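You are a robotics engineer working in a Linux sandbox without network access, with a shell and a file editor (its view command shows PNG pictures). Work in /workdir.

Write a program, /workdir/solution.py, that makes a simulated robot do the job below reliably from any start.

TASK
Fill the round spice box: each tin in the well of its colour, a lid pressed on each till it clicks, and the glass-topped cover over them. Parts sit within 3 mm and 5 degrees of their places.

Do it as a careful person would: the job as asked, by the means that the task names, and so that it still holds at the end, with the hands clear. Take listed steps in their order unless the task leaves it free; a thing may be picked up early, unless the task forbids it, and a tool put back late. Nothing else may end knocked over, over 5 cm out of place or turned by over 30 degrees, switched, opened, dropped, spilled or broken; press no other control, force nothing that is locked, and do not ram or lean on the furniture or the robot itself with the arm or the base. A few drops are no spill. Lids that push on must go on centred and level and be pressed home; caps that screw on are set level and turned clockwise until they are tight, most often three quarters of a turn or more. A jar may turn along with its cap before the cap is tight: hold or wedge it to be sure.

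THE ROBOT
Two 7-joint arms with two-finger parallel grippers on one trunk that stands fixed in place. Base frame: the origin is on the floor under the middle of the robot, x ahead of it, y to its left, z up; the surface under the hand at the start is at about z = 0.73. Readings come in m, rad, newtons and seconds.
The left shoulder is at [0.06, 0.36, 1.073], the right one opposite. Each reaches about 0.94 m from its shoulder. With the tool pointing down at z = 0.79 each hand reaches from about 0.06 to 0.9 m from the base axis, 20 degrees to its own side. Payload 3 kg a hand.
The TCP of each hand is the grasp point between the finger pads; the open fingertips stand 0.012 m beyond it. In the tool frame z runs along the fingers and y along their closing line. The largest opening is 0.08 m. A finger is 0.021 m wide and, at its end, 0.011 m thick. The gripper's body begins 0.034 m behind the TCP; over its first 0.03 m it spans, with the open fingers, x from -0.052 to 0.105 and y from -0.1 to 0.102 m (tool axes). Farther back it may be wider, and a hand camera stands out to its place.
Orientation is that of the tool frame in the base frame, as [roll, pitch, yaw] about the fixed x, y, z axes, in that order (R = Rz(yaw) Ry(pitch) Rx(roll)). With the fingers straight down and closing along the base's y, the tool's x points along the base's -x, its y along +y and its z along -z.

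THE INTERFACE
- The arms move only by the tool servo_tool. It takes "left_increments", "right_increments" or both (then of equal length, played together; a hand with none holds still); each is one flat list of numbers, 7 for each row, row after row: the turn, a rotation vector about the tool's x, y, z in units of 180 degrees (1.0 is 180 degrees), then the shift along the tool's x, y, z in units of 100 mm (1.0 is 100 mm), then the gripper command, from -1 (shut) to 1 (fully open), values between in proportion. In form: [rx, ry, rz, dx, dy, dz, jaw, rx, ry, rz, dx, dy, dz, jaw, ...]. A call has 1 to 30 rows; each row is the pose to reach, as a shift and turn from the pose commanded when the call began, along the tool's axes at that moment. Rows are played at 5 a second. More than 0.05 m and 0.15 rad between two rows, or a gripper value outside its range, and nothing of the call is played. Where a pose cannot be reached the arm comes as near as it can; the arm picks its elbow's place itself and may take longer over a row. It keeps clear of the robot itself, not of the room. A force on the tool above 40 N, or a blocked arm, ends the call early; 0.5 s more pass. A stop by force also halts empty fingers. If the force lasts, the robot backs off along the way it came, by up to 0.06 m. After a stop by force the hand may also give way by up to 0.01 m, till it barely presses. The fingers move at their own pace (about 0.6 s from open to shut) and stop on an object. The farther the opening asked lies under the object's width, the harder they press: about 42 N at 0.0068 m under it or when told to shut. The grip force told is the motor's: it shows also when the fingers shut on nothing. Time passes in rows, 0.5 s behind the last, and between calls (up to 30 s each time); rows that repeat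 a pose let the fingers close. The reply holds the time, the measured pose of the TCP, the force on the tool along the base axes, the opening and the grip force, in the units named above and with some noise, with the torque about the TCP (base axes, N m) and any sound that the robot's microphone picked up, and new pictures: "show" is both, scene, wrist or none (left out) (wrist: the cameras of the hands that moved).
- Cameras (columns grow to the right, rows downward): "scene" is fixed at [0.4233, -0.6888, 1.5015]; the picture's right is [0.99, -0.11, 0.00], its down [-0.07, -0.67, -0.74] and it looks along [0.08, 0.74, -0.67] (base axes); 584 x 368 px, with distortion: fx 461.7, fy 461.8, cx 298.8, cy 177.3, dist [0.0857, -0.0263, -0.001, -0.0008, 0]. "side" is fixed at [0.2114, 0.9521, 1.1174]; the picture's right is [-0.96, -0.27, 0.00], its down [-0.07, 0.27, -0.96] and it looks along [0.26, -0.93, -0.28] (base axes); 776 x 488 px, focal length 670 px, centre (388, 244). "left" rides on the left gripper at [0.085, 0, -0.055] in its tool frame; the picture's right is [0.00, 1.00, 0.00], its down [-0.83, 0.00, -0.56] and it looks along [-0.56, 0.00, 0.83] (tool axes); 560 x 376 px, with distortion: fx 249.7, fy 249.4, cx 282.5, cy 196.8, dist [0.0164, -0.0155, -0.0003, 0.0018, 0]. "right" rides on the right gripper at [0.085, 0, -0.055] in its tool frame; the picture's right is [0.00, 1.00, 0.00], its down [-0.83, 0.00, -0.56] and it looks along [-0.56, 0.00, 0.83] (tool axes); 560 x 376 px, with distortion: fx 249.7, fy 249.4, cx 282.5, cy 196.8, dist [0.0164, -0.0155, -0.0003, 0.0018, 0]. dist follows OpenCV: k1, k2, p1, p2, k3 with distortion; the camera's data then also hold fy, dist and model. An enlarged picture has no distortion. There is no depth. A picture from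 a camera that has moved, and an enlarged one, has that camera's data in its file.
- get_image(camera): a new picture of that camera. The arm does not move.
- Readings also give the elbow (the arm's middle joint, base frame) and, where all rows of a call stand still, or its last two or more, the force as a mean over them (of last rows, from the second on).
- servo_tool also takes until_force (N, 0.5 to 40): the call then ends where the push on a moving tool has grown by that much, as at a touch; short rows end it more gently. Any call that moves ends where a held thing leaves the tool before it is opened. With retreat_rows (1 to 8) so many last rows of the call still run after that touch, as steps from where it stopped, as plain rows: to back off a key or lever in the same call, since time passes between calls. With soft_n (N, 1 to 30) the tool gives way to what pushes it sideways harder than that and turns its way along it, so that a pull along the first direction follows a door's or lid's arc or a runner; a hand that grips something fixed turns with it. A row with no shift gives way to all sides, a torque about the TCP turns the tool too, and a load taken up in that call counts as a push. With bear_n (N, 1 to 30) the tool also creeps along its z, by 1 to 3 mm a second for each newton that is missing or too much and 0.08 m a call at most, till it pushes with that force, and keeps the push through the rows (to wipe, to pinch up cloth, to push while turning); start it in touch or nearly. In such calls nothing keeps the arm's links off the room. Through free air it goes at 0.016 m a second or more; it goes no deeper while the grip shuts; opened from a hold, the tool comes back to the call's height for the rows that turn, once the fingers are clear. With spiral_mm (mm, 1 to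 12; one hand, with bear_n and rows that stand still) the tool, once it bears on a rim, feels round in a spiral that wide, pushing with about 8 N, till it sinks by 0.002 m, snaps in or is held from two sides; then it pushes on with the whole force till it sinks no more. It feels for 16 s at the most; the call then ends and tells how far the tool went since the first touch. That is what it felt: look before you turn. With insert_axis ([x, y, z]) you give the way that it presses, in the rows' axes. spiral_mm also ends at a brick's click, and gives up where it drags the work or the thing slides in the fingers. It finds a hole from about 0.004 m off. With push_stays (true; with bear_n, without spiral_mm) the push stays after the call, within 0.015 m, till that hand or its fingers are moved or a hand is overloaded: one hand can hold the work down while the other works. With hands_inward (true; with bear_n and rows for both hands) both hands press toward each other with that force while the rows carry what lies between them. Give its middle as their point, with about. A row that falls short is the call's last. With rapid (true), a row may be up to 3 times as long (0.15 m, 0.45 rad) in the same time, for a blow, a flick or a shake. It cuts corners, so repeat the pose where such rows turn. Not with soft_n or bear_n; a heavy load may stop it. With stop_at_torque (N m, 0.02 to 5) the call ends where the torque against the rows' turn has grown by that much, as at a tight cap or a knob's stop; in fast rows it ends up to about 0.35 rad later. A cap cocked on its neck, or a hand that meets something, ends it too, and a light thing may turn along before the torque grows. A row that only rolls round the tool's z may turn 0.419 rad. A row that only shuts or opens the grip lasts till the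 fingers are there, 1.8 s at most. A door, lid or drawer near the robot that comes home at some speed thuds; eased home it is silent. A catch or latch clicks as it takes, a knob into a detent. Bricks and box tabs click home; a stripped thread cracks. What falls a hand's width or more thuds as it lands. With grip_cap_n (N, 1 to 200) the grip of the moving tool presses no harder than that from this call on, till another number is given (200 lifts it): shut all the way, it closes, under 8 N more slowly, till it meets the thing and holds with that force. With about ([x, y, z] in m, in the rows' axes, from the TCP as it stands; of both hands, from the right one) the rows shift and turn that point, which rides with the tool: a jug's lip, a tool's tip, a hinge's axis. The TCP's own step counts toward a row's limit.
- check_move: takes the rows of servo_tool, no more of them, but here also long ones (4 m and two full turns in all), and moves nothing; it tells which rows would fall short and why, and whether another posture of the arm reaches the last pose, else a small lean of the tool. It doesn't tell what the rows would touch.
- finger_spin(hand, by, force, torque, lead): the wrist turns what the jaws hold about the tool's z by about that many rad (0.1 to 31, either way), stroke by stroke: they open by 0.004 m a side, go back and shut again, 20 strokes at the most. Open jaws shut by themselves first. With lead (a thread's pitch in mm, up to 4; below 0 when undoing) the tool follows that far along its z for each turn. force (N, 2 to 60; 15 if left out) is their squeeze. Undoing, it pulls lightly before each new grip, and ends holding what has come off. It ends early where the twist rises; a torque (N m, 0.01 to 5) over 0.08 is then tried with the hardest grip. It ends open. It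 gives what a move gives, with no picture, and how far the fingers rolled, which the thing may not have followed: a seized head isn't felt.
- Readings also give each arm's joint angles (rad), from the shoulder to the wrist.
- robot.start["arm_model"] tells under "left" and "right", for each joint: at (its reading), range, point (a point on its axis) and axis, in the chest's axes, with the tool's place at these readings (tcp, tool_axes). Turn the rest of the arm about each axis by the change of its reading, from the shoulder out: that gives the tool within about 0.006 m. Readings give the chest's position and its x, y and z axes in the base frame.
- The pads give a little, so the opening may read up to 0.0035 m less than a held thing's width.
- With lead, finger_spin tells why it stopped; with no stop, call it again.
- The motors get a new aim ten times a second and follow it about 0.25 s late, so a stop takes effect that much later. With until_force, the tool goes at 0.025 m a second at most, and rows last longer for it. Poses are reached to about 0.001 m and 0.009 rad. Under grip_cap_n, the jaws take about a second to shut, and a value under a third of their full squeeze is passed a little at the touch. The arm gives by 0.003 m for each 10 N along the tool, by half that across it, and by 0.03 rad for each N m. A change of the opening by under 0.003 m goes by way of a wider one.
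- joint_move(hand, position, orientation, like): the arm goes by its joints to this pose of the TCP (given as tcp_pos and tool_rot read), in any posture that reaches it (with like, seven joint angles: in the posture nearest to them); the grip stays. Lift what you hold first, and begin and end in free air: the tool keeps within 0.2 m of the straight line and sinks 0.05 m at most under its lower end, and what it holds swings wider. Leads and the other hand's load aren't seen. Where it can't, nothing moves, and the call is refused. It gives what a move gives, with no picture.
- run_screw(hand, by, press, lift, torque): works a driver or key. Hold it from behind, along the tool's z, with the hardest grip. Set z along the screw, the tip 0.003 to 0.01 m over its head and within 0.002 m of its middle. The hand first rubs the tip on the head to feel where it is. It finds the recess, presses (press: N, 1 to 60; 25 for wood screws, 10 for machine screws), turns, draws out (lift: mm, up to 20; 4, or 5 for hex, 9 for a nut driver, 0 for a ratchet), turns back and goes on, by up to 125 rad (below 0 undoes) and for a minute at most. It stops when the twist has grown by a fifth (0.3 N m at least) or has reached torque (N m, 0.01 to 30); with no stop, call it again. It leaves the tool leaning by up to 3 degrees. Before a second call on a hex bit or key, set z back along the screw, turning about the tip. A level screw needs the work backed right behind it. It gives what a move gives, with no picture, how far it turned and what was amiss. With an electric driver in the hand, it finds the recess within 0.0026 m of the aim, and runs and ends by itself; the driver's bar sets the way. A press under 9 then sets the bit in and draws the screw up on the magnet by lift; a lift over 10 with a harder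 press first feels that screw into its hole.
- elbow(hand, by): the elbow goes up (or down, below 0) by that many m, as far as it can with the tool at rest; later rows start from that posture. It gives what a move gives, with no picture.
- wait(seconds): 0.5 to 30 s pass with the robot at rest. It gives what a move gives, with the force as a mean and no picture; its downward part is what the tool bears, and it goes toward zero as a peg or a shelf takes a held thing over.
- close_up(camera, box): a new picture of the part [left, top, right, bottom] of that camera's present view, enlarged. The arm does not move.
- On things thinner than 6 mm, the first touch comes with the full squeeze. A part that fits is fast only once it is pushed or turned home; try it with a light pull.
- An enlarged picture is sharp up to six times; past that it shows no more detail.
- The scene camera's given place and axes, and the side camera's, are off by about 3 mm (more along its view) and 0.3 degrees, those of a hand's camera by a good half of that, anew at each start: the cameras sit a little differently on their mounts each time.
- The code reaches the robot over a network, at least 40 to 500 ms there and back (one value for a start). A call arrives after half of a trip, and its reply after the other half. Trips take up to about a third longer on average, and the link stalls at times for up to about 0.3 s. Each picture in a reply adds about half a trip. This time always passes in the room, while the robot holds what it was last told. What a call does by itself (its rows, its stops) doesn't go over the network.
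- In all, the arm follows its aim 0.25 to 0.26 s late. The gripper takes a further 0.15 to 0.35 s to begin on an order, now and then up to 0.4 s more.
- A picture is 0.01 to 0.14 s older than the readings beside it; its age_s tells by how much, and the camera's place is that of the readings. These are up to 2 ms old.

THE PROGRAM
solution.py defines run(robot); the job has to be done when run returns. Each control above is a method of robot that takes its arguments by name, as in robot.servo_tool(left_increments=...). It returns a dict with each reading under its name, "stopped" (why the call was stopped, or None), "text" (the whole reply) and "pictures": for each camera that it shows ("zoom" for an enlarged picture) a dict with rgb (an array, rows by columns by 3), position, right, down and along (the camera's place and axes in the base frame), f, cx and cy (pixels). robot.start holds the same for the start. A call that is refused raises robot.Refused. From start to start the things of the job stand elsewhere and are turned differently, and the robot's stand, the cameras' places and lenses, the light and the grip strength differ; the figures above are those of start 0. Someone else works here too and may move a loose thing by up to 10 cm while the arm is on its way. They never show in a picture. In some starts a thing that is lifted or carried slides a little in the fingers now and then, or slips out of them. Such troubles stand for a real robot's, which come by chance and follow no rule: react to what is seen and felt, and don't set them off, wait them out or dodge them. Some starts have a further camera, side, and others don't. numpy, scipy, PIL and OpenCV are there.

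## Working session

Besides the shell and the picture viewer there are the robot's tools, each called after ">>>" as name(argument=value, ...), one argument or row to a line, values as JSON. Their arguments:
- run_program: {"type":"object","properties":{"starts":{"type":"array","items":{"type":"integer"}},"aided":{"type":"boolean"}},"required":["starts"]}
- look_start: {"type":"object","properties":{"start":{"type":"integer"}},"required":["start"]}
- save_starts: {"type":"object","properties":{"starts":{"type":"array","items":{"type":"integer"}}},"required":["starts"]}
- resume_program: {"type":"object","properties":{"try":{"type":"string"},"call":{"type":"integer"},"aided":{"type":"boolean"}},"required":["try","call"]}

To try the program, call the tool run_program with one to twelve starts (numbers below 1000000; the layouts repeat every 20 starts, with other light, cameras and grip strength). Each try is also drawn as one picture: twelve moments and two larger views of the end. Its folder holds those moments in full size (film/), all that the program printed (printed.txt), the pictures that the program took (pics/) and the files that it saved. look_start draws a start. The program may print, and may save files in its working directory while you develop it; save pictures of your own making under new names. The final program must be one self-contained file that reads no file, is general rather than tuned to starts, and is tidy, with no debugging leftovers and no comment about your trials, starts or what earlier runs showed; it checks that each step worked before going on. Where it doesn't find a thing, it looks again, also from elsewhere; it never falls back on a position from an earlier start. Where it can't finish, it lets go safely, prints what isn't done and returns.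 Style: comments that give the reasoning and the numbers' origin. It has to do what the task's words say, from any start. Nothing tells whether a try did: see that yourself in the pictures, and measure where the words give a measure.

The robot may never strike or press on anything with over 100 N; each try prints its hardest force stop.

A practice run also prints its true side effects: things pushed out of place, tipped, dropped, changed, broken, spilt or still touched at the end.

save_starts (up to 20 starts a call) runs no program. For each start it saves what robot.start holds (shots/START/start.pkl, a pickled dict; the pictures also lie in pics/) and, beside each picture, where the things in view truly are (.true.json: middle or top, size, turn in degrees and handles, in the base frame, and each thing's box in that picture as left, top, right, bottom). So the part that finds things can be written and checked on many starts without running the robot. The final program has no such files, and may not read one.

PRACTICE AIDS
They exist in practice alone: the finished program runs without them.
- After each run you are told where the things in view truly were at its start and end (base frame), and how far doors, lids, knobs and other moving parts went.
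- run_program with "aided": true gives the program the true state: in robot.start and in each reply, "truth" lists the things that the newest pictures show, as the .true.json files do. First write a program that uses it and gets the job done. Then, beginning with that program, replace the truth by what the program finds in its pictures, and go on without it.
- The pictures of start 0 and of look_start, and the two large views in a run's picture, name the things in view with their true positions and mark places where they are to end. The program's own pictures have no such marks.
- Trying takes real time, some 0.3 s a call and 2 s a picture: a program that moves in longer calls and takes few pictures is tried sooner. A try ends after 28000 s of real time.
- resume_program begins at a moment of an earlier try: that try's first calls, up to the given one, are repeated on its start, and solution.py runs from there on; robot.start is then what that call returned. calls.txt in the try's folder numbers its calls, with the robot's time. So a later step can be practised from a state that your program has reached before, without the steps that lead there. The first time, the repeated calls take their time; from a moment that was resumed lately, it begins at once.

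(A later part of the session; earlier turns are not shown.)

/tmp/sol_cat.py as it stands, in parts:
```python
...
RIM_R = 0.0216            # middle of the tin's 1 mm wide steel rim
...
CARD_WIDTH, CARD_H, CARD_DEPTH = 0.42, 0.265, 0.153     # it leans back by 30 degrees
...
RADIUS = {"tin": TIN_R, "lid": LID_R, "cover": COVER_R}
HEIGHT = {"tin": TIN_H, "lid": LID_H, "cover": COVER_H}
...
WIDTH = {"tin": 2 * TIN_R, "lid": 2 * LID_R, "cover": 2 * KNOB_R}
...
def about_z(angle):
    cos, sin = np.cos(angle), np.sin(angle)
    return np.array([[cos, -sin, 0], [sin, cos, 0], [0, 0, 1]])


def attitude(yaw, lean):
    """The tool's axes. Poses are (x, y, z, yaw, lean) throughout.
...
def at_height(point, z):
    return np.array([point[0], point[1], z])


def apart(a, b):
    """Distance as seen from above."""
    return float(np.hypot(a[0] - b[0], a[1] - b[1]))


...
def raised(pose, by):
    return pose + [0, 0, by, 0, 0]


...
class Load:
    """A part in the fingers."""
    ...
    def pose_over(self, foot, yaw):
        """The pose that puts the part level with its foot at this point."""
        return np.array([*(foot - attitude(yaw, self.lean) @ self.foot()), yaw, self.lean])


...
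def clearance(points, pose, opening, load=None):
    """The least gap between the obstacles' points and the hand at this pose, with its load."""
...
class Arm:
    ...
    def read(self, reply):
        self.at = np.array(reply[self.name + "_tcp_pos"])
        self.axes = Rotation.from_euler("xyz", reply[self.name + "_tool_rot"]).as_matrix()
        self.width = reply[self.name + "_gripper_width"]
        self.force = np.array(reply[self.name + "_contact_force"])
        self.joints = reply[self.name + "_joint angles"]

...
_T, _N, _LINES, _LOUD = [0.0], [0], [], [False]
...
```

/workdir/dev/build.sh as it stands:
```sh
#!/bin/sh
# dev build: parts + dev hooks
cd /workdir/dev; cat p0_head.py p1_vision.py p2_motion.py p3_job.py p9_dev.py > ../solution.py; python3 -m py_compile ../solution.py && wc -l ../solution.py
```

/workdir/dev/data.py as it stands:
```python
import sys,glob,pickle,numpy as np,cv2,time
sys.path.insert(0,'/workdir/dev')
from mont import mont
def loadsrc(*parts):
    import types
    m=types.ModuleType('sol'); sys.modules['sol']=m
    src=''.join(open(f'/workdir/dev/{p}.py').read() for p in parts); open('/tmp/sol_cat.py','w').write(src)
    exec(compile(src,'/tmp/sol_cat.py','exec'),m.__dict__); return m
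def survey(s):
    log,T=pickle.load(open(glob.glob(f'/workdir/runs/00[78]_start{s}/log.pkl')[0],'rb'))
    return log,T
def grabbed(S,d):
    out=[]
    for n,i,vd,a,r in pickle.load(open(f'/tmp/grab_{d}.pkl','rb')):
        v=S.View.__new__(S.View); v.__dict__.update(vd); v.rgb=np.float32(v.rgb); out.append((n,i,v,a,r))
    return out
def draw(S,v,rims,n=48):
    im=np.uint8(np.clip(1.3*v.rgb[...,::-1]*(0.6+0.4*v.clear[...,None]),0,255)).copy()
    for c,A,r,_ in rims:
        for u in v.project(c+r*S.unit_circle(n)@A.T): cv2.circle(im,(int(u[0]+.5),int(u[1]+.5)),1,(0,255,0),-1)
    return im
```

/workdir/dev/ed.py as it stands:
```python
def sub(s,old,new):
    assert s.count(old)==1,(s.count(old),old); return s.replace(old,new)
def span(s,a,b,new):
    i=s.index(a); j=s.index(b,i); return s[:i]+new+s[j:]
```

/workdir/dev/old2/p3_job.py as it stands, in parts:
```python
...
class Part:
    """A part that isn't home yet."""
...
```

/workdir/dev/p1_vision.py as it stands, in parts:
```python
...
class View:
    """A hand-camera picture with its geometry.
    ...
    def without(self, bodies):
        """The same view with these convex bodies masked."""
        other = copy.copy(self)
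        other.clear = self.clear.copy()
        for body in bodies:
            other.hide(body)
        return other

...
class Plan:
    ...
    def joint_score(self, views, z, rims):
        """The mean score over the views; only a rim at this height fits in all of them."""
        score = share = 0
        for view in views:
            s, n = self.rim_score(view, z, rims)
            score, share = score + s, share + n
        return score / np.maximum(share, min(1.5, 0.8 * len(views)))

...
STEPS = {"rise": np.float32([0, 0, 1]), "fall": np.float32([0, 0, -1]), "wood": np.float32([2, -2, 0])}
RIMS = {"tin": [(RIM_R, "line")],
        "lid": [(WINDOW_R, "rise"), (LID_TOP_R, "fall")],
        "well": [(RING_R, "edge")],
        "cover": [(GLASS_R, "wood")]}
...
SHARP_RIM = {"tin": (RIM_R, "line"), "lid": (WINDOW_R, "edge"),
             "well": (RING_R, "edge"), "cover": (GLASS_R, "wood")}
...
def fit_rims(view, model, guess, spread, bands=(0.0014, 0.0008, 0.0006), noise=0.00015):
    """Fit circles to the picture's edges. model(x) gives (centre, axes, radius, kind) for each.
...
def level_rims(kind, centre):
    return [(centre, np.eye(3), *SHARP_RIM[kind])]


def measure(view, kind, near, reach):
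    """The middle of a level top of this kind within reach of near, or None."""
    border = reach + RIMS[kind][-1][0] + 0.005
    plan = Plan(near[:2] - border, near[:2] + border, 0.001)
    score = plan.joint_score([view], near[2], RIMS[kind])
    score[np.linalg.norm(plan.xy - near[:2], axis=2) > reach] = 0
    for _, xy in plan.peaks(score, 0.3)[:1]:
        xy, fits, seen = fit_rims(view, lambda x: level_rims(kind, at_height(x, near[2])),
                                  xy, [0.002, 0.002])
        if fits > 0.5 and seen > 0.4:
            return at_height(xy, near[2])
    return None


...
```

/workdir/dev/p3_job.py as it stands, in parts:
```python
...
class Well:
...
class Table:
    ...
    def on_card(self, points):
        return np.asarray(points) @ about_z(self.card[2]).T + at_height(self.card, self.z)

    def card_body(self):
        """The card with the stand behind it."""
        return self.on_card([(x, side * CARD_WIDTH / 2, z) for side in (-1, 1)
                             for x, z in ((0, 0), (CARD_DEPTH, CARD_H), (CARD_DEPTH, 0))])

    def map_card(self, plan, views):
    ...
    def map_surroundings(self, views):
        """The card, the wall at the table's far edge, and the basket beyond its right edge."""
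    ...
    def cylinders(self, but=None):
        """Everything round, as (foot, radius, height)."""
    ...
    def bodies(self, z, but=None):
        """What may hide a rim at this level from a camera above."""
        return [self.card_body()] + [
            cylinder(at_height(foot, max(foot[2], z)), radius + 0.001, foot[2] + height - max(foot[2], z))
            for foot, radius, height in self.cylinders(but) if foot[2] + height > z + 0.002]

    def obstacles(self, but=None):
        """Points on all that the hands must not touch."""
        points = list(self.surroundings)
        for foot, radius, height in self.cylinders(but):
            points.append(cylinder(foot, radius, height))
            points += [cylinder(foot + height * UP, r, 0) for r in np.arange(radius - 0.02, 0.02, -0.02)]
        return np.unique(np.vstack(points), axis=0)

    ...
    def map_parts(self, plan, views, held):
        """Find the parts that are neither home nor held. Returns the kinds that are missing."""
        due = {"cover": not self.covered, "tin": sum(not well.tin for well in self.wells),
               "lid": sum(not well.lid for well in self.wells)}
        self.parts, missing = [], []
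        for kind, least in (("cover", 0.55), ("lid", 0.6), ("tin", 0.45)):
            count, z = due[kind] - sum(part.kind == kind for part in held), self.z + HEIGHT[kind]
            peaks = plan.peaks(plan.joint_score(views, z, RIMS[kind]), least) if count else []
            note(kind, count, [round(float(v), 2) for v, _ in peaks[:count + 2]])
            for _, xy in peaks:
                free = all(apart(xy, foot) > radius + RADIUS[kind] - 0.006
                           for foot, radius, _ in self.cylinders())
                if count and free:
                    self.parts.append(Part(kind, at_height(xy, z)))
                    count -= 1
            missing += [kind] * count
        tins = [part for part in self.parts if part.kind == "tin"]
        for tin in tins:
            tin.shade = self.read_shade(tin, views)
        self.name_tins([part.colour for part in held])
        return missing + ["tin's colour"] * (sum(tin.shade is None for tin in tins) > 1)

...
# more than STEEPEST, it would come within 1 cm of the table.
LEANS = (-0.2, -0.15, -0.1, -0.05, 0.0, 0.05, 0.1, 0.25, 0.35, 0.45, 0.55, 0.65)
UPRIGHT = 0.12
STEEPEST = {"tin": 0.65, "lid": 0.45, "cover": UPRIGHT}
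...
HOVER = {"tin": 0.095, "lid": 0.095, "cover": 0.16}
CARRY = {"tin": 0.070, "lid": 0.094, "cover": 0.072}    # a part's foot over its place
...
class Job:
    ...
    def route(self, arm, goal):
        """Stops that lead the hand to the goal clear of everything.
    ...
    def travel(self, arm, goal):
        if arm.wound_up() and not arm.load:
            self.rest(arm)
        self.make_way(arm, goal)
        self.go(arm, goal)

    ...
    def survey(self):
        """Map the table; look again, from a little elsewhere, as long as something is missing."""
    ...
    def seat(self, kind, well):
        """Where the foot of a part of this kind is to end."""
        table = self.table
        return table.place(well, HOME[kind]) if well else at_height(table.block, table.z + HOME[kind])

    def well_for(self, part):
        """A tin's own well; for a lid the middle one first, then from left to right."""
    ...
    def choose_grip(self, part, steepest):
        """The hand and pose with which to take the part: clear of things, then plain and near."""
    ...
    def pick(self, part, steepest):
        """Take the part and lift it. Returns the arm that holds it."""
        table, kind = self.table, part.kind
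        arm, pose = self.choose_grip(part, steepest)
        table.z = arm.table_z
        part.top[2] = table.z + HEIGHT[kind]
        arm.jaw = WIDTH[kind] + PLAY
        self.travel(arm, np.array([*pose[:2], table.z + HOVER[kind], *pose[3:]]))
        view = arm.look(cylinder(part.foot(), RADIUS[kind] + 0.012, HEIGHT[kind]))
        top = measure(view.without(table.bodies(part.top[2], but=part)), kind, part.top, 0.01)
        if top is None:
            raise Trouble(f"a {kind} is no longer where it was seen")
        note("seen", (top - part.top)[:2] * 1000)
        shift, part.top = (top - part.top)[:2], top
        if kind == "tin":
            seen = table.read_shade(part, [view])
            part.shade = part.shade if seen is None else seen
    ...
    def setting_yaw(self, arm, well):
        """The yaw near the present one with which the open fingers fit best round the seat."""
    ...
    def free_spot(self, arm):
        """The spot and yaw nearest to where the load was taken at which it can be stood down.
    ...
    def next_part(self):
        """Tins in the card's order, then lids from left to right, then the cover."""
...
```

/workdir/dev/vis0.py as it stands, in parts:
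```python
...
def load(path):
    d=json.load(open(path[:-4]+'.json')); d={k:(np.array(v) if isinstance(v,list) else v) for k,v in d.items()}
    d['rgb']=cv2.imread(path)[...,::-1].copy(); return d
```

```bash
cd /workdir/dev; python3 - <<'E'
from ed import *
s=open('p1_vision.py').read()
s=sub(s,'''RIMS = {"tin": [(RIM_R, "line")],
''','''RIMS = {"tin": [(RIM_R, "line")],
        "far tin": [(RIM_R, "line"), (0.0222, "edge")],     # from afar the thin line is blurred
''')
s=sub(s,'''        xy, fits, seen = fit_rims(view, lambda x: level_rims(kind, at_height(x, near[2])),
                                  xy, [0.002, 0.002])
        if fits > 0.5 and seen > 0.4:
            return at_height(xy, near[2])
''','''        # The radius is left a little free: it takes up half a millimetre of error in height.
        radius, shows = SHARP_RIM[kind]
        x, fits, seen = fit_rims(view, lambda x: [(at_height(x, near[2]), np.eye(3), x[2], shows)],
                                 [*xy, radius], [0.002, 0.002, 0.005 * radius])
        if fits > 0.75 and seen > 0.4:
            return at_height(x, near[2])
''')
open('p1_vision.py','w').write(s)
s=open('p3_job.py').read()
s=sub(s,'''    def card_body(self):
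        """The card with the stand behind it."""
        return self.on_card([(x, side * CARD_WIDTH / 2, z) for side in (-1, 1)
                             for x, z in ((0, 0), (CARD_DEPTH, CARD_H), (CARD_DEPTH, 0))])
''','''    def card_body(self, height=0.0):
        """The card with the stand behind it, from this height up."""
        outline = (CARD_DEPTH * height / CARD_H, height), (CARD_DEPTH, CARD_H), (CARD_DEPTH, height)
        return self.on_card([(x, side * CARD_WIDTH / 2, z) for side in (-1, 1) for x, z in outline])
''')
s=sub(s,"return [self.card_body()] + [","return [self.card_body(z - self.z)] + [")
s=sub(s,'''        for kind, least in (("cover", 0.55), ("lid", 0.6), ("tin", 0.45)):''','''        for kind, rims, least in (("cover", "cover", 0.55), ("lid", "lid", 0.6), ("tin", "far tin", 0.38)):''')
s=sub(s,"plan.joint_score(views, z, RIMS[kind]), least)","plan.joint_score(views, z, RIMS[rims]), least)")
s=sub(s,'''        self.travel(arm, np.array([*pose[:2], table.z + HOVER[kind], *pose[3:]]))
''','''        # Leaning toward the camera lowers it by about 0.1 m a radian.
        self.travel(arm, np.array([*pose[:2], table.z + HOVER[kind] + 0.1 * max(0, pose[4]), *pose[3:]]))
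''')
s=sub(s,"LEANS = (-0.2, -0.15,","LEANS = (-0.4, -0.3, -0.2, -0.15,")
open('p3_job.py','w').write(s)
E
./build.sh
cat > t29.py <<'E'
from data import *
S=loadsrc('p0_head','p1_vision','p2_motion','p3_job','p9_dev')
M=pickle.load(open('mounts.pkl','rb')); C=pickle.load(open('cards.pkl','rb'))
st=pickle.load(open('../shots/0/start.pkl','rb'))
class R:
    start=st
    def check_move(s,**k): return {'text':'every row is in reach'}
rng=np.random.default_rng(int(sys.argv[1])); N=int(sys.argv[2]); tot=bad=0
for s in map(int,sys.argv[3:]):
    log,T=survey(s); J=S.Job(R()); t=J.table; t.card=C[s]; V=[]
    for l in log:
        if l[0]=='calib': continue
        p=l[4]
        if p['rgb'].ndim!=3: p=dict(p,rgb=cv2.imdecode(p['rgb'],1))
        V.append(S.View(p,M[(s,l[1])][0],0.08).without([t.card_body()]))
    t.map_surroundings(V); t.block=M[(s,'left')][2]; J.make_way=lambda *a:None
    lo,hi=t.spots.min(0),t.spots.max(0)
    for it in range(N):
        t.wells=[S.Well(c) for c in S.COLOURS]; t.parts=[]
        for x in T:
            k='tin' if x['name'].endswith('tin') else 'lid' if 'lid' in x['name'] else 'cover' if 'cover' in x['name'] else None
            if k: t.parts.append(S.Part(k,np.array([*x['centre'][:2],0.73+S.HEIGHT[k]]),colour=x['name'].split()[0] if k=='tin' else None))
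        for _ in range(rng.integers(15)):
            p=J.next_part(); setattr(J.well_for(p),p.kind,True); t.parts.remove(p)
        p=J.next_part(); k=p.kind; r=S.RADIUS[k]
        for _ in range(100):
            a=rng.uniform(0,6.283); q=p.top+rng.uniform(0.03,0.1)*np.array([np.cos(a),np.sin(a),0]); c=(q-[*t.card[:2],0])@S.about_z(t.card[2])
            if all(S.apart(q,f)>r+rr+0.008 for f,rr,h in t.cylinders(p)) and (c[0]<-r-0.008 or abs(c[1])>0.21+r+0.008) and lo[1]-0.04+r+0.01<q[1]<hi[1]+0.04-r-0.01 and -0.39+r+0.01<c[0]<0.19-r: break
        else: continue
        p.top=q; tot+=1
        try:
            for steep in (S.STEEPEST[k],S.UPRIGHT):
                a,pose=J.choose_grip(p,steep); g=S._LINES[-1].split(' ',3)[3]; a.table_z=0.73
                a.load=None; a.jaw=a.width=S.WIDTH[k]+S.PLAY; a.aim=np.array([*t.block[:2],0.86,0,0]); J.route(a,np.array([*pose[:2],0.73+S.HOVER[k]+0.1*max(0,pose[4]),*pose[3:]]))
                a.load=S.Load(p,(p.top-pose[:3])@S.attitude(*pose[3:]),pose[4],pose); t.parts.remove(p); a.jaw=0; a.width=S.WIDTH[k]; a.aim=S.raised(pose,S.CARRY[k])
                if float(g.split()[-2])<2: print('  tight',s%20,g,c[:2].round(3))
                if pose[4]<=S.UPRIGHT: break
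                foot,yaw=J.free_spot(a); J.route(a,S.raised(a.load.pose_over(foot,yaw),S.CARRY[k])); p.top=foot+S.HEIGHT[k]*S.UP; t.parts.append(p); a.load=None
            w=J.well_for(p); yaw=J.setting_yaw(a,w); seat=J.seat(k,w); J.route(a,a.load.pose_over(S.at_height(seat,0.73+S.CARRY[k]),yaw))
            gap=S.clearance(t.obstacles(but=w),a.load.pose_over(seat,yaw),S.WIDTH[k]+S.RELEASE)
            if gap<0.002: print('  tight seat',s%20,g,gap)
        except S.Trouble as e:
            bad+=1; print('FAIL',s%20,k,q[:2].round(3),'card frame',c[:2].round(3),'from block %.3f'%S.apart(q,t.block),e,flush=True)
        for a in J.arms: a.load=None
print(tot,bad)
E
OMP_NUM_THREADS=1 timeout 560 python3 t29.py 1 18 21 22 23 24 25 26 27 28 29 30 > /tmp/a.txt 2>&1 & OMP_NUM_THREADS=1 timeout 560 python3 t29.py 2 18 31 32 33 34 35 36 37 38 39 40 > /tmp/b.txt 2>&1; wait; cat /tmp/a.txt /tmp/b.txt
```

```text
1423 ../solution.py
180 0
FAIL 12 lid [ 0.895 -0.271] card frame [ 0.099 -0.287] from block 0.464 no grip on a lid is clear and in reach
FAIL 15 lid [ 0.812 -0.224] card frame [ 0.134 -0.262] from block 0.454 no grip on a lid is clear and in reach
180 2
```

```bash
cd /workdir/dev; cat > t30.py <<'E'
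import glob,re,numpy as np,collections
np.set_printoptions(suppress=True,precision=2,linewidth=200)
D=collections.defaultdict(list)
for f in sorted(glob.glob('/workdir/runs/01[1-9]_*/notes.txt')+glob.glob('/workdir/runs/02*/notes.txt')):
    for l in open(f):
        w=l.split()
        if w[2]=='shade': D[w[3]].append([float(x) for x in re.findall(r'-?\d+\.\d+',l)])
for k,v in D.items(): v=np.array(v); print(k,len(v),'median',np.median(v,0),'sd',v.std(0),'min',v.min(0),'max',v.max(0))
E
python3 t30.py
```

```text
green 18 median [-0.08 -0.03 -0.01] sd [0.06 0.08 0.09] min [-0.18 -0.22 -0.14] max [0.04 0.1  0.17]
blue 18 median [-0.02  0.1   0.04] sd [0.05 0.05 0.07] min [-0.1   0.02 -0.06] max [0.04 0.19 0.21]
yellow 24 median [-0.04 -0.07  0.1 ] sd [0.04 0.12 0.07] min [-0.11 -0.34 -0.08] max [0.02 0.17 0.19]
red 20 median [-0.06  0.04  0.14] sd [0.19 0.06 0.14] min [-0.52 -0.06 -0.16] max [0.27 0.12 0.29]
black 17 median [-0.02  0.05  0.17] sd [0.02 0.04 0.1 ] min [-0.05 -0.05 -0.02] max [0.01 0.11 0.32]
purple 18 median [0.04 0.23 0.01] sd [0.04 0.07 0.07] min [-0.01  0.07 -0.11] max [0.12 0.3  0.13]
white 16 median [-0.05  0.12  0.09] sd [0.02 0.02 0.07] min [-0.12  0.09  0.02] max [-0.    0.17  0.29]
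```

>>> run_program(
  starts=[100,101,102,105,106,107,109,110,113,115],
)

```text
start 100: the program ran to its end; ended at 631 s after 292 calls; force stops 0; side effects: none; picture: runs/019_start100/film.png
truly, at the start (base frame, m): round spice block middle [0.453, 0.077, 0.745], turned -86.0 degrees; green cardamom tin middle [0.443, 0.251, 0.752], turned -119.0 degrees; red cloves tin middle [0.712, 0.349, 0.752], turned -90.0 degrees; yellow ginger tin middle [0.378, 0.341, 0.752], turned -121.0 degrees; blue cinnamon tin middle [0.539, 0.274, 0.752], turned -157.0 degrees; white pepper tin middle [0.353, 0.245, 0.752], turned 54.0 degrees; purple fennel tin middle [0.455, 0.328, 0.752], turned -72.0 degrees; black nutmeg tin middle [0.539, 0.359, 0.752], turned 20.0 degrees; glass-topped cover middle [0.429, -0.168, 0.768], turned -94.0 degrees; window lid middle [0.635, 0.27, 0.736], turned 105.0 degrees; window lid middle [0.623, 0.18, 0.736], turned 126.0 degrees; window lid middle [0.635, 0.365, 0.736], turned -9.0 degrees; window lid middle [0.641, 0.016, 0.736], turned 103.0 degrees; window lid middle [0.613, -0.062, 0.736], turned 96.0 degrees; window lid middle [0.752, -0.254, 0.736], turned -86.0 degrees; window lid middle [0.669, -0.213, 0.736], turned 12.0 degrees
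truly, at the end (base frame, m): round spice block middle [0.453, 0.077, 0.745], turned -86.0 degrees; green cardamom tin middle [0.453, 0.077, 0.764], turned -119.0 degrees; red cloves tin middle [0.459, 0.009, 0.764], turned -29.0 degrees; yellow ginger tin middle [0.515, 0.047, 0.764], turned -151.0 degrees; blue cinnamon tin middle [0.509, 0.116, 0.764], turned -157.0 degrees; white pepper tin middle [0.448, 0.145, 0.764], turned 83.0 degrees; purple fennel tin middle [0.392, 0.107, 0.764], turned -101.0 degrees; black nutmeg tin middle [0.397, 0.038, 0.764], turned 21.0 degrees; glass-topped cover middle [0.453, 0.077, 0.79], turned -94.0 degrees; window lid middle [0.448, 0.145, 0.784], turned 20.0 degrees; window lid middle [0.509, 0.116, 0.784], turned 106.0 degrees; window lid middle [0.453, 0.077, 0.784], turned -35.0 degrees; window lid middle [0.392, 0.107, 0.784], turned 123.0 degrees; window lid middle [0.515, 0.047, 0.784], turned 71.0 degrees; window lid middle [0.459, 0.009, 0.784], turned -106.0 degrees; window lid middle [0.397, 0.038, 0.784], turned 48.0 degrees
troubles 0 calls 293 pictures 70 real 817s cpu 63s

start 101: the program ran to its end; ended at 741 s after 358 calls; force stops 0; side effects: none; picture: runs/019_start101/film.png
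truly, at the start (base frame, m): round spice block middle [0.465, -0.014, 0.745], turned -94.0 degrees; green cardamom tin middle [0.456, 0.15, 0.752], turned -125.0 degrees; red cloves tin middle [0.61, 0.242, 0.752], turned 26.0 degrees; yellow ginger tin middle [0.364, 0.264, 0.752], turned -171.0 degrees; blue cinnamon tin middle [0.532, 0.153, 0.752], turned -75.0 degrees; white pepper tin middle [0.358, 0.186, 0.752], turned -53.0 degrees; purple fennel tin middle [0.453, 0.241, 0.752], turned -66.0 degrees; black nutmeg tin middle [0.532, 0.261, 0.752], turned 52.0 degrees; glass-topped cover middle [0.433, -0.287, 0.768], turned -113.0 degrees; window lid middle [0.616, 0.145, 0.736], turned -98.0 degrees; window lid middle [0.645, 0.07, 0.736], turned 168.0 degrees; window lid middle [0.652, -0.011, 0.736], turned 77.0 degrees; window lid middle [0.636, -0.101, 0.736], turned 79.0 degrees; window lid middle [0.626, -0.181, 0.736], turned 95.0 degrees; window lid middle [0.621, -0.257, 0.736], turned 99.0 degrees; window lid middle [0.642, -0.337, 0.736], turned 40.0 degrees
truly, at the end (base frame, m): round spice block middle [0.465, -0.014, 0.745], turned -94.0 degrees; green cardamom tin middle [0.465, -0.014, 0.764], turned -124.0 degrees; red cloves tin middle [0.461, -0.081, 0.764], turned 56.0 degrees; yellow ginger tin middle [0.522, -0.052, 0.764], turned -176.0 degrees; blue cinnamon tin middle [0.527, 0.016, 0.764], turned -75.0 degrees; white pepper tin middle [0.471, 0.055, 0.764], turned -53.0 degrees; purple fennel tin middle [0.41, 0.025, 0.764], turned -103.0 degrees; black nutmeg tin middle [0.404, -0.043, 0.764], turned 52.0 degrees; glass-topped cover middle [0.465, -0.013, 0.79], turned -113.0 degrees; window lid middle [0.465, -0.014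, 0.784], turned -74.0 degrees; window lid middle [0.471, 0.055, 0.784], turned 128.0 degrees; window lid middle [0.41, 0.025, 0.784], turned 83.0 degrees; window lid middle [0.527, 0.016, 0.784], turned 99.0 degrees; window lid middle [0.404, -0.043, 0.784], turned 101.0 degrees; window lid middle [0.522, -0.052, 0.784], turned 124.0 degrees; window lid middle [0.461, -0.081, 0.784], turned 11.0 degrees
troubles 2 calls 359 pictures 92 real 988s cpu 128s

start 102: the program ran to its end; ended at 686 s after 330 calls; force stops 0; side effects: none; picture: runs/019_start102/film.png
truly, at the start (base frame, m): round spice block middle [0.451, 0.079, 0.745], turned -93.0 degrees; green cardamom tin middle [0.458, 0.245, 0.752], turned -120.0 degrees; red cloves tin middle [0.73, 0.364, 0.752], turned 63.0 degrees; yellow ginger tin middle [0.361, 0.35, 0.752], turned -131.0 degrees; blue cinnamon tin middle [0.544, 0.24, 0.752], turned -74.0 degrees; white pepper tin middle [0.377, 0.256, 0.752], turned -88.0 degrees; purple fennel tin middle [0.459, 0.331, 0.752], turned 169.0 degrees; black nutmeg tin middle [0.572, 0.313, 0.752], turned 102.0 degrees; glass-topped cover middle [0.469, -0.157, 0.768], turned -89.0 degrees; window lid middle [0.626, 0.239, 0.736], turned 75.0 degrees; window lid middle [0.618, 0.16, 0.736], turned 104.0 degrees; window lid middle [0.621, 0.078, 0.736], turned 89.0 degrees; window lid middle [0.63, 0.007, 0.736], turned 90.0 degrees; window lid middle [0.626, -0.082, 0.736], turned 92.0 degrees; window lid middle [0.628, -0.204, 0.736], turned 97.0 degrees; window lid middle [0.733, -0.229, 0.736], turned 136.0 degrees
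truly, at the end (base frame, m): round spice block middle [0.451, 0.079, 0.745], turned -93.0 degrees; green cardamom tin middle [0.45, 0.078, 0.764], turned -119.0 degrees; red cloves tin middle [0.446, 0.01, 0.764], turned 113.0 degrees; yellow ginger tin middle [0.507, 0.04, 0.764], turned -161.0 degrees; blue cinnamon tin middle [0.511, 0.108, 0.764], turned -74.0 degrees; white pepper tin middle [0.454, 0.147, 0.764], turned -87.0 degrees; purple fennel tin middle [0.393, 0.116, 0.764], turned 130.0 degrees; black nutmeg tin middle [0.39, 0.048, 0.764], turned 102.0 degrees; glass-topped cover middle [0.45, 0.079, 0.79], turned -89.0 degrees; window lid middle [0.45, 0.078, 0.784], turned 101.0 degrees; window lid middle [0.454, 0.147, 0.784], turned -166.0 degrees; window lid middle [0.393, 0.116, 0.784], turned 88.0 degrees; window lid middle [0.511, 0.108, 0.784], turned 105.0 degrees; window lid middle [0.39, 0.048, 0.784], turned 112.0 degrees; window lid middle [0.507, 0.04, 0.784], turned 71.0 degrees; window lid middle [0.446, 0.01, 0.784], turned 91.0 degrees
troubles 1 calls 331 pictures 83 real 929s cpu 101s

start 105: the program ran to its end; ended at 667 s after 340 calls; force stops 0; side effects: none; picture: runs/019_start105/film.png
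truly, at the start (base frame, m): round spice block middle [0.502, 0.04, 0.745], turned -87.0 degrees; green cardamom tin middle [0.502, 0.197, 0.752], turned -109.0 degrees; red cloves tin middle [0.811, 0.253, 0.752], turned 10.0 degrees; yellow ginger tin middle [0.424, 0.309, 0.752], turned 114.0 degrees; blue cinnamon tin middle [0.601, 0.199, 0.752], turned -88.0 degrees; white pepper tin middle [0.422, 0.231, 0.752], turned 146.0 degrees; purple fennel tin middle [0.514, 0.284, 0.752], turned -96.0 degrees; black nutmeg tin middle [0.662, 0.295, 0.752], turned -62.0 degrees; glass-topped cover middle [0.479, -0.216, 0.768], turned 172.0 degrees; window lid middle [0.682, 0.192, 0.736], turned 96.0 degrees; window lid middle [0.661, 0.109, 0.736], turned 82.0 degrees; window lid middle [0.658, 0.034, 0.736], turned 95.0 degrees; window lid middle [0.673, -0.062, 0.736], turned 91.0 degrees; window lid middle [0.662, -0.146, 0.736], turned -125.0 degrees; window lid middle [0.824, -0.261, 0.736], turned 172.0 degrees; window lid middle [0.664, -0.292, 0.736], turned 120.0 degrees
truly, at the end (base frame, m): round spice block middle [0.502, 0.04, 0.745], turned -87.0 degrees; green cardamom tin middle [0.502, 0.04, 0.764], turned -109.0 degrees; red cloves tin middle [0.506, -0.028, 0.764], turned -5.0 degrees; yellow ginger tin middle [0.562, 0.009, 0.764], turned 109.0 degrees; blue cinnamon tin middle [0.558, 0.077, 0.764], turned -89.0 degrees; white pepper tin middle [0.498, 0.107, 0.764], turned 146.0 degrees; purple fennel tin middle [0.441, 0.07, 0.764], turned -126.0 degrees; black nutmeg tin middle [0.446, 0.003, 0.764], turned -62.0 degrees; glass-topped cover middle [0.501, 0.04, 0.79], turned 172.0 degrees; window lid middle [0.502, 0.04, 0.784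], turned 71.0 degrees; window lid middle [0.498, 0.107, 0.784], turned 88.0 degrees; window lid middle [0.558, 0.077, 0.784], turned 70.0 degrees; window lid middle [0.441, 0.07, 0.784], turned 66.0 degrees; window lid middle [0.562, 0.009, 0.784], turned -155.0 degrees; window lid middle [0.446, 0.003, 0.784], turned 116.0 degrees; window lid middle [0.506, -0.028, 0.784], turned 164.0 degrees
troubles 1 calls 341 pictures 82 real 941s cpu 102s

start 106: the program ran to its end; ended at 574 s after 290 calls; force stops 0; side effects: none; picture: runs/019_start106/film.png
truly, at the start (base frame, m): round spice block middle [0.4, -0.026, 0.745], turned -92.0 degrees; green cardamom tin middle [0.64, 0.24, 0.752], turned -169.0 degrees; red cloves tin middle [0.568, 0.237, 0.752], turned -111.0 degrees; yellow ginger tin middle [0.308, 0.217, 0.752], turned -94.0 degrees; blue cinnamon tin middle [0.496, 0.134, 0.752], turned 32.0 degrees; white pepper tin middle [0.337, 0.132, 0.752], turned 112.0 degrees; purple fennel tin middle [0.393, 0.238, 0.752], turned -69.0 degrees; black nutmeg tin middle [0.479, 0.228, 0.752], turned -47.0 degrees; glass-topped cover middle [0.371, -0.267, 0.768], turned -95.0 degrees; window lid middle [0.58, 0.139, 0.736], turned 84.0 degrees; window lid middle [0.58, 0.069, 0.736], turned 90.0 degrees; window lid middle [0.591, 0.002, 0.736], turned 2.0 degrees; window lid middle [0.571, -0.072, 0.736], turned 3.0 degrees; window lid middle [0.586, -0.176, 0.736], turned -115.0 degrees; window lid middle [0.592, -0.281, 0.736], turned 88.0 degrees; window lid middle [0.556, -0.359, 0.736], turned -179.0 degrees
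truly, at the end (base frame, m): round spice block middle [0.4, -0.027, 0.745], turned -92.0 degrees; green cardamom tin middle [0.4, -0.027, 0.764], turned -168.0 degrees; red cloves tin middle [0.399, -0.094, 0.764], turned -76.0 degrees; yellow ginger tin middle [0.458, -0.062, 0.764], turned -99.0 degrees; blue cinnamon tin middle [0.46, 0.006, 0.764], turned 32.0 degrees; white pepper tin middle [0.402, 0.041, 0.764], turned 112.0 degrees; purple fennel tin middle [0.342, 0.009, 0.764], turned -109.0 degrees; black nutmeg tin middle [0.341, -0.059, 0.764], turned -47.0 degrees; glass-topped cover middle [0.4, -0.026, 0.79], turned -95.0 degrees; window lid middle [0.4, -0.027, 0.784], turned 89.0 degrees; window lid middle [0.402, 0.041, 0.784], turned 85.0 degrees; window lid middle [0.342, 0.009, 0.784], turned 7.0 degrees; window lid middle [0.46, 0.006, 0.784], turned 4.0 degrees; window lid middle [0.341, -0.059, 0.784], turned -85.0 degrees; window lid middle [0.458, -0.062, 0.784], turned 53.0 degrees; window lid middle [0.399, -0.094, 0.784], turned -149.0 degrees
troubles 0 calls 291 pictures 69 real 828s cpu 77s

start 107: the program ran to its end; ended at 699 s after 364 calls; force stops 0; side effects: none; picture: runs/019_start107/film.png
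truly, at the start (base frame, m): round spice block middle [0.41, -0.02, 0.745], turned -90.0 degrees; green cardamom tin middle [0.56, 0.233, 0.752], turned -151.0 degrees; red cloves tin middle [0.661, 0.213, 0.752], turned 126.0 degrees; yellow ginger tin middle [0.309, 0.21, 0.752], turned 66.0 degrees; blue cinnamon tin middle [0.42, 0.164, 0.752], turned -70.0 degrees; white pepper tin middle [0.323, 0.129, 0.752], turned -24.0 degrees; purple fennel tin middle [0.391, 0.249, 0.752], turned 29.0 degrees; black nutmeg tin middle [0.469, 0.249, 0.752], turned -22.0 degrees; glass-topped cover middle [0.388, -0.271, 0.768], turned -91.0 degrees; window lid middle [0.516, 0.142, 0.736], turned -178.0 degrees; window lid middle [0.575, 0.023, 0.736], turned 169.0 degrees; window lid middle [0.58, -0.163, 0.736], turned 88.0 degrees; window lid middle [0.584, -0.073, 0.736], turned 139.0 degrees; window lid middle [0.658, -0.315, 0.736], turned 104.0 degrees; window lid middle [0.57, -0.241, 0.736], turned 82.0 degrees; window lid middle [0.574, -0.319, 0.736], turned 82.0 degrees
truly, at the end (base frame, m): round spice block middle [0.41, -0.02, 0.745], turned -90.0 degrees; green cardamom tin middle [0.41, -0.019, 0.764], turned -152.0 degrees; red cloves tin middle [0.411, -0.088, 0.764], turned -144.0 degrees; yellow ginger tin middle [0.469, -0.054, 0.764], turned 60.0 degrees; blue cinnamon tin middle [0.47, 0.014, 0.764], turned -70.0 degrees; white pepper tin middle [0.41, 0.049, 0.764], turned -24.0 degrees; purple fennel tin middle [0.352, 0.015, 0.764], turned -6.0 degrees; black nutmeg tin middle [0.351, -0.054, 0.764], turned -23.0 degrees; glass-topped cover middle [0.41, -0.019, 0.79], turned -91.0 degrees; window lid middle [0.41, -0.019, 0.784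], turned 152.0 degrees; window lid middle [0.41, 0.049, 0.784], turned 104.0 degrees; window lid middle [0.47, 0.014, 0.784], turned 58.0 degrees; window lid middle [0.352, 0.015, 0.784], turned 144.0 degrees; window lid middle [0.469, -0.054, 0.784], turned 9.0 degrees; window lid middle [0.351, -0.054, 0.784], turned 116.0 degrees; window lid middle [0.411, -0.088, 0.784], turned 111.0 degrees
troubles 2 calls 365 pictures 93 real 941s cpu 127s

start 109: the program ran to its end; ended at 576 s after 290 calls; force stops 0; side effects: none; picture: runs/019_start109/film.png
truly, at the start (base frame, m): round spice block middle [0.51, 0.08, 0.745], turned -90.0 degrees; green cardamom tin middle [0.442, 0.255, 0.752], turned -94.0 degrees; red cloves tin middle [0.663, 0.329, 0.752], turned -107.0 degrees; yellow ginger tin middle [0.414, 0.319, 0.752], turned -90.0 degrees; blue cinnamon tin middle [0.613, 0.258, 0.752], turned -3.0 degrees; white pepper tin middle [0.682, 0.249, 0.752], turned -85.0 degrees; purple fennel tin middle [0.5, 0.323, 0.752], turned -103.0 degrees; black nutmeg tin middle [0.587, 0.328, 0.752], turned -63.0 degrees; glass-topped cover middle [0.524, -0.175, 0.768], turned -86.0 degrees; window lid middle [0.792, 0.325, 0.736], turned -18.0 degrees; window lid middle [0.667, 0.173, 0.736], turned 87.0 degrees; window lid middle [0.684, 0.104, 0.736], turned 88.0 degrees; window lid middle [0.673, 0.018, 0.736], turned 82.0 degrees; window lid middle [0.688, -0.066, 0.736], turned 87.0 degrees; window lid middle [0.696, -0.14, 0.736], turned 97.0 degrees; window lid middle [0.706, -0.25, 0.736], turned -160.0 degrees
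truly, at the end (base frame, m): round spice block middle [0.51, 0.08, 0.745], turned -90.0 degrees; green cardamom tin middle [0.511, 0.08, 0.764], turned -98.0 degrees; red cloves tin middle [0.51, 0.013, 0.764], turned -63.0 degrees; yellow ginger tin middle [0.569, 0.045, 0.764], turned -126.0 degrees; blue cinnamon tin middle [0.568, 0.114, 0.764], turned -3.0 degrees; white pepper tin middle [0.511, 0.148, 0.764], turned -85.0 degrees; purple fennel tin middle [0.452, 0.113, 0.764], turned -138.0 degrees; black nutmeg tin middle [0.452, 0.045, 0.764], turned -63.0 degrees; glass-topped cover middle [0.51, 0.079, 0.79], turned -86.0 degrees; window lid middle [0.511, 0.08, 0.784], turned -28.0 degrees; window lid middle [0.511, 0.148, 0.784], turned 62.0 degrees; window lid middle [0.568, 0.114, 0.784], turned 63.0 degrees; window lid middle [0.452, 0.113, 0.784], turned 92.0 degrees; window lid middle [0.569, 0.045, 0.784], turned 87.0 degrees; window lid middle [0.452, 0.045, 0.784], turned 133.0 degrees; window lid middle [0.51, 0.013, 0.784], turned 166.0 degrees
troubles 0 calls 291 pictures 69 real 787s cpu 68s

start 110: the program ran to its end; ended at 690 s after 339 calls; force stops 0; side effects: none; picture: runs/019_start110/film.png
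truly, at the start (base frame, m): round spice block middle [0.42, -0.026, 0.745], turned -90.0 degrees; green cardamom tin middle [0.388, 0.14, 0.752], turned -116.0 degrees; red cloves tin middle [0.575, 0.217, 0.752], turned -91.0 degrees; yellow ginger tin middle [0.322, 0.247, 0.752], turned -92.0 degrees; blue cinnamon tin middle [0.503, 0.134, 0.752], turned 57.0 degrees; white pepper tin middle [0.308, 0.157, 0.752], turned 122.0 degrees; purple fennel tin middle [0.408, 0.214, 0.752], turned 10.0 degrees; black nutmeg tin middle [0.501, 0.225, 0.752], turned -76.0 degrees; glass-topped cover middle [0.414, -0.28, 0.768], turned -90.0 degrees; window lid middle [0.685, 0.219, 0.736], turned -147.0 degrees; window lid middle [0.582, 0.081, 0.736], turned 87.0 degrees; window lid middle [0.581, 0.008, 0.736], turned 82.0 degrees; window lid middle [0.69, -0.345, 0.736], turned 125.0 degrees; window lid middle [0.578, -0.21, 0.736], turned 105.0 degrees; window lid middle [0.574, -0.313, 0.736], turned -133.0 degrees; window lid middle [0.578, -0.081, 0.736], turned 16.0 degrees
truly, at the end (base frame, m): round spice block middle [0.42, -0.027, 0.745], turned -90.0 degrees; green cardamom tin middle [0.419, -0.027, 0.764], turned -119.0 degrees; red cloves tin middle [0.42, -0.095, 0.764], turned -56.0 degrees; yellow ginger tin middle [0.479, -0.061, 0.764], turned -87.0 degrees; blue cinnamon tin middle [0.478, 0.008, 0.764], turned 57.0 degrees; white pepper tin middle [0.42, 0.041, 0.764], turned 122.0 degrees; purple fennel tin middle [0.361, 0.007, 0.764], turned -26.0 degrees; black nutmeg tin middle [0.361, -0.061, 0.764], turned -77.0 degrees; glass-topped cover middle [0.419, -0.026, 0.79], turned -90.0 degrees; window lid middle [0.419, -0.027,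 0.784], turned -106.0 degrees; window lid middle [0.42, 0.041, 0.784], turned 22.0 degrees; window lid middle [0.478, 0.008, 0.784], turned 112.0 degrees; window lid middle [0.42, -0.095, 0.784], turned 139.0 degrees; window lid middle [0.479, -0.061, 0.784], turned 70.0 degrees; window lid middle [0.361, -0.061, 0.784], turned -98.0 degrees; window lid middle [0.361, 0.007, 0.784], turned 25.0 degrees
troubles 1 calls 340 pictures 85 real 913s cpu 104s

start 113: the program ran to its end; ended at 621 s after 339 calls; force stops 0; side effects: none; picture: runs/019_start113/film.png
truly, at the start (base frame, m): round spice block middle [0.435, 0.023, 0.745], turned -88.0 degrees; green cardamom tin middle [0.422, 0.181, 0.752], turned -133.0 degrees; red cloves tin middle [0.617, 0.272, 0.752], turned -111.0 degrees; yellow ginger tin middle [0.374, 0.282, 0.752], turned -54.0 degrees; blue cinnamon tin middle [0.536, 0.274, 0.752], turned 94.0 degrees; white pepper tin middle [0.343, 0.189, 0.752], turned -89.0 degrees; purple fennel tin middle [0.502, 0.184, 0.752], turned -75.0 degrees; black nutmeg tin middle [0.728, 0.28, 0.752], turned 26.0 degrees; glass-topped cover middle [0.422, -0.235, 0.768], turned 108.0 degrees; window lid middle [0.63, 0.2, 0.736], turned 90.0 degrees; window lid middle [0.617, 0.127, 0.736], turned 109.0 degrees; window lid middle [0.634, 0.005, 0.736], turned 115.0 degrees; window lid middle [0.611, -0.122, 0.736], turned 3.0 degrees; window lid middle [0.743, -0.296, 0.736], turned -108.0 degrees; window lid middle [0.608, -0.213, 0.736], turned 92.0 degrees; window lid middle [0.633, -0.296, 0.736], turned 17.0 degrees
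truly, at the end (base frame, m): round spice block middle [0.436, 0.023, 0.745], turned -88.0 degrees; green cardamom tin middle [0.436, 0.023, 0.764], turned -133.0 degrees; red cloves tin middle [0.438, -0.044, 0.764], turned -76.0 degrees; yellow ginger tin middle [0.495, -0.009, 0.764], turned -88.0 degrees; blue cinnamon tin middle [0.493, 0.059, 0.764], turned 94.0 degrees; white pepper tin middle [0.433, 0.092, 0.764], turned -89.0 degrees; purple fennel tin middle [0.375, 0.055, 0.764], turned -110.0 degrees; black nutmeg tin middle [0.378, -0.012, 0.764], turned 36.0 degrees; glass-topped cover middle [0.435, 0.024, 0.79], turned 108.0 degrees; window lid middle [0.436, 0.023, 0.784], turned 100.0 degrees; window lid middle [0.433, 0.092, 0.784], turned 143.0 degrees; window lid middle [0.493, 0.059, 0.784], turned 90.0 degrees; window lid middle [0.375, 0.055, 0.784], turned -22.0 degrees; window lid middle [0.438, -0.044, 0.784], turned -58.0 degrees; window lid middle [0.495, -0.009, 0.784], turned 69.0 degrees; window lid middle [0.378, -0.012, 0.784], turned 52.0 degrees
troubles 1 calls 340 pictures 82 real 884s cpu 90s

start 115: the program ran to its end; ended at 553 s after 302 calls; force stops 0; side effects: none; picture: runs/019_start115/film.png
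truly, at the start (base frame, m): round spice block middle [0.467, 0.071, 0.745], turned -89.0 degrees; green cardamom tin middle [0.46, 0.24, 0.752], turned 80.0 degrees; red cloves tin middle [0.619, 0.345, 0.752], turned -82.0 degrees; yellow ginger tin middle [0.38, 0.355, 0.752], turned -131.0 degrees; blue cinnamon tin middle [0.54, 0.256, 0.752], turned -172.0 degrees; white pepper tin middle [0.369, 0.235, 0.752], turned -86.0 degrees; purple fennel tin middle [0.783, 0.311, 0.752], turned 102.0 degrees; black nutmeg tin middle [0.518, 0.341, 0.752], turned -60.0 degrees; glass-topped cover middle [0.454, -0.172, 0.768], turned -89.0 degrees; window lid middle [0.622, 0.271, 0.736], turned 73.0 degrees; window lid middle [0.626, 0.178, 0.736], turned 73.0 degrees; window lid middle [0.626, 0.08, 0.736], turned 102.0 degrees; window lid middle [0.622, 0.002, 0.736], turned 98.0 degrees; window lid middle [0.628, -0.072, 0.736], turned 81.0 degrees; window lid middle [0.625, -0.179, 0.736], turned -36.0 degrees; window lid middle [0.762, -0.258, 0.736], turned 25.0 degrees
truly, at the end (base frame, m): round spice block middle [0.467, 0.071, 0.745], turned -89.0 degrees; green cardamom tin middle [0.467, 0.071, 0.764], turned 82.0 degrees; red cloves tin middle [0.47, 0.003, 0.764], turned -41.0 degrees; yellow ginger tin middle [0.527, 0.039, 0.764], turned -161.0 degrees; blue cinnamon tin middle [0.525, 0.108, 0.764], turned -172.0 degrees; white pepper tin middle [0.466, 0.139, 0.764], turned -85.0 degrees; purple fennel tin middle [0.408, 0.104, 0.764], turned 102.0 degrees; black nutmeg tin middle [0.409, 0.035, 0.764], turned -60.0 degrees; glass-topped cover middle [0.468, 0.072, 0.79], turned -89.0 degrees; window lid middle [0.467, 0.071, 0.784],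 turned 103.0 degrees; window lid middle [0.466, 0.139, 0.784], turned 43.0 degrees; window lid middle [0.525, 0.108, 0.784], turned 77.0 degrees; window lid middle [0.408, 0.104, 0.784], turned 98.0 degrees; window lid middle [0.527, 0.039, 0.784], turned 50.0 degrees; window lid middle [0.409, 0.035, 0.784], turned -1.0 degrees; window lid middle [0.47, 0.003, 0.784], turned 50.0 degrees
troubles 0 calls 303 pictures 70 real 819s cpu 68s
```

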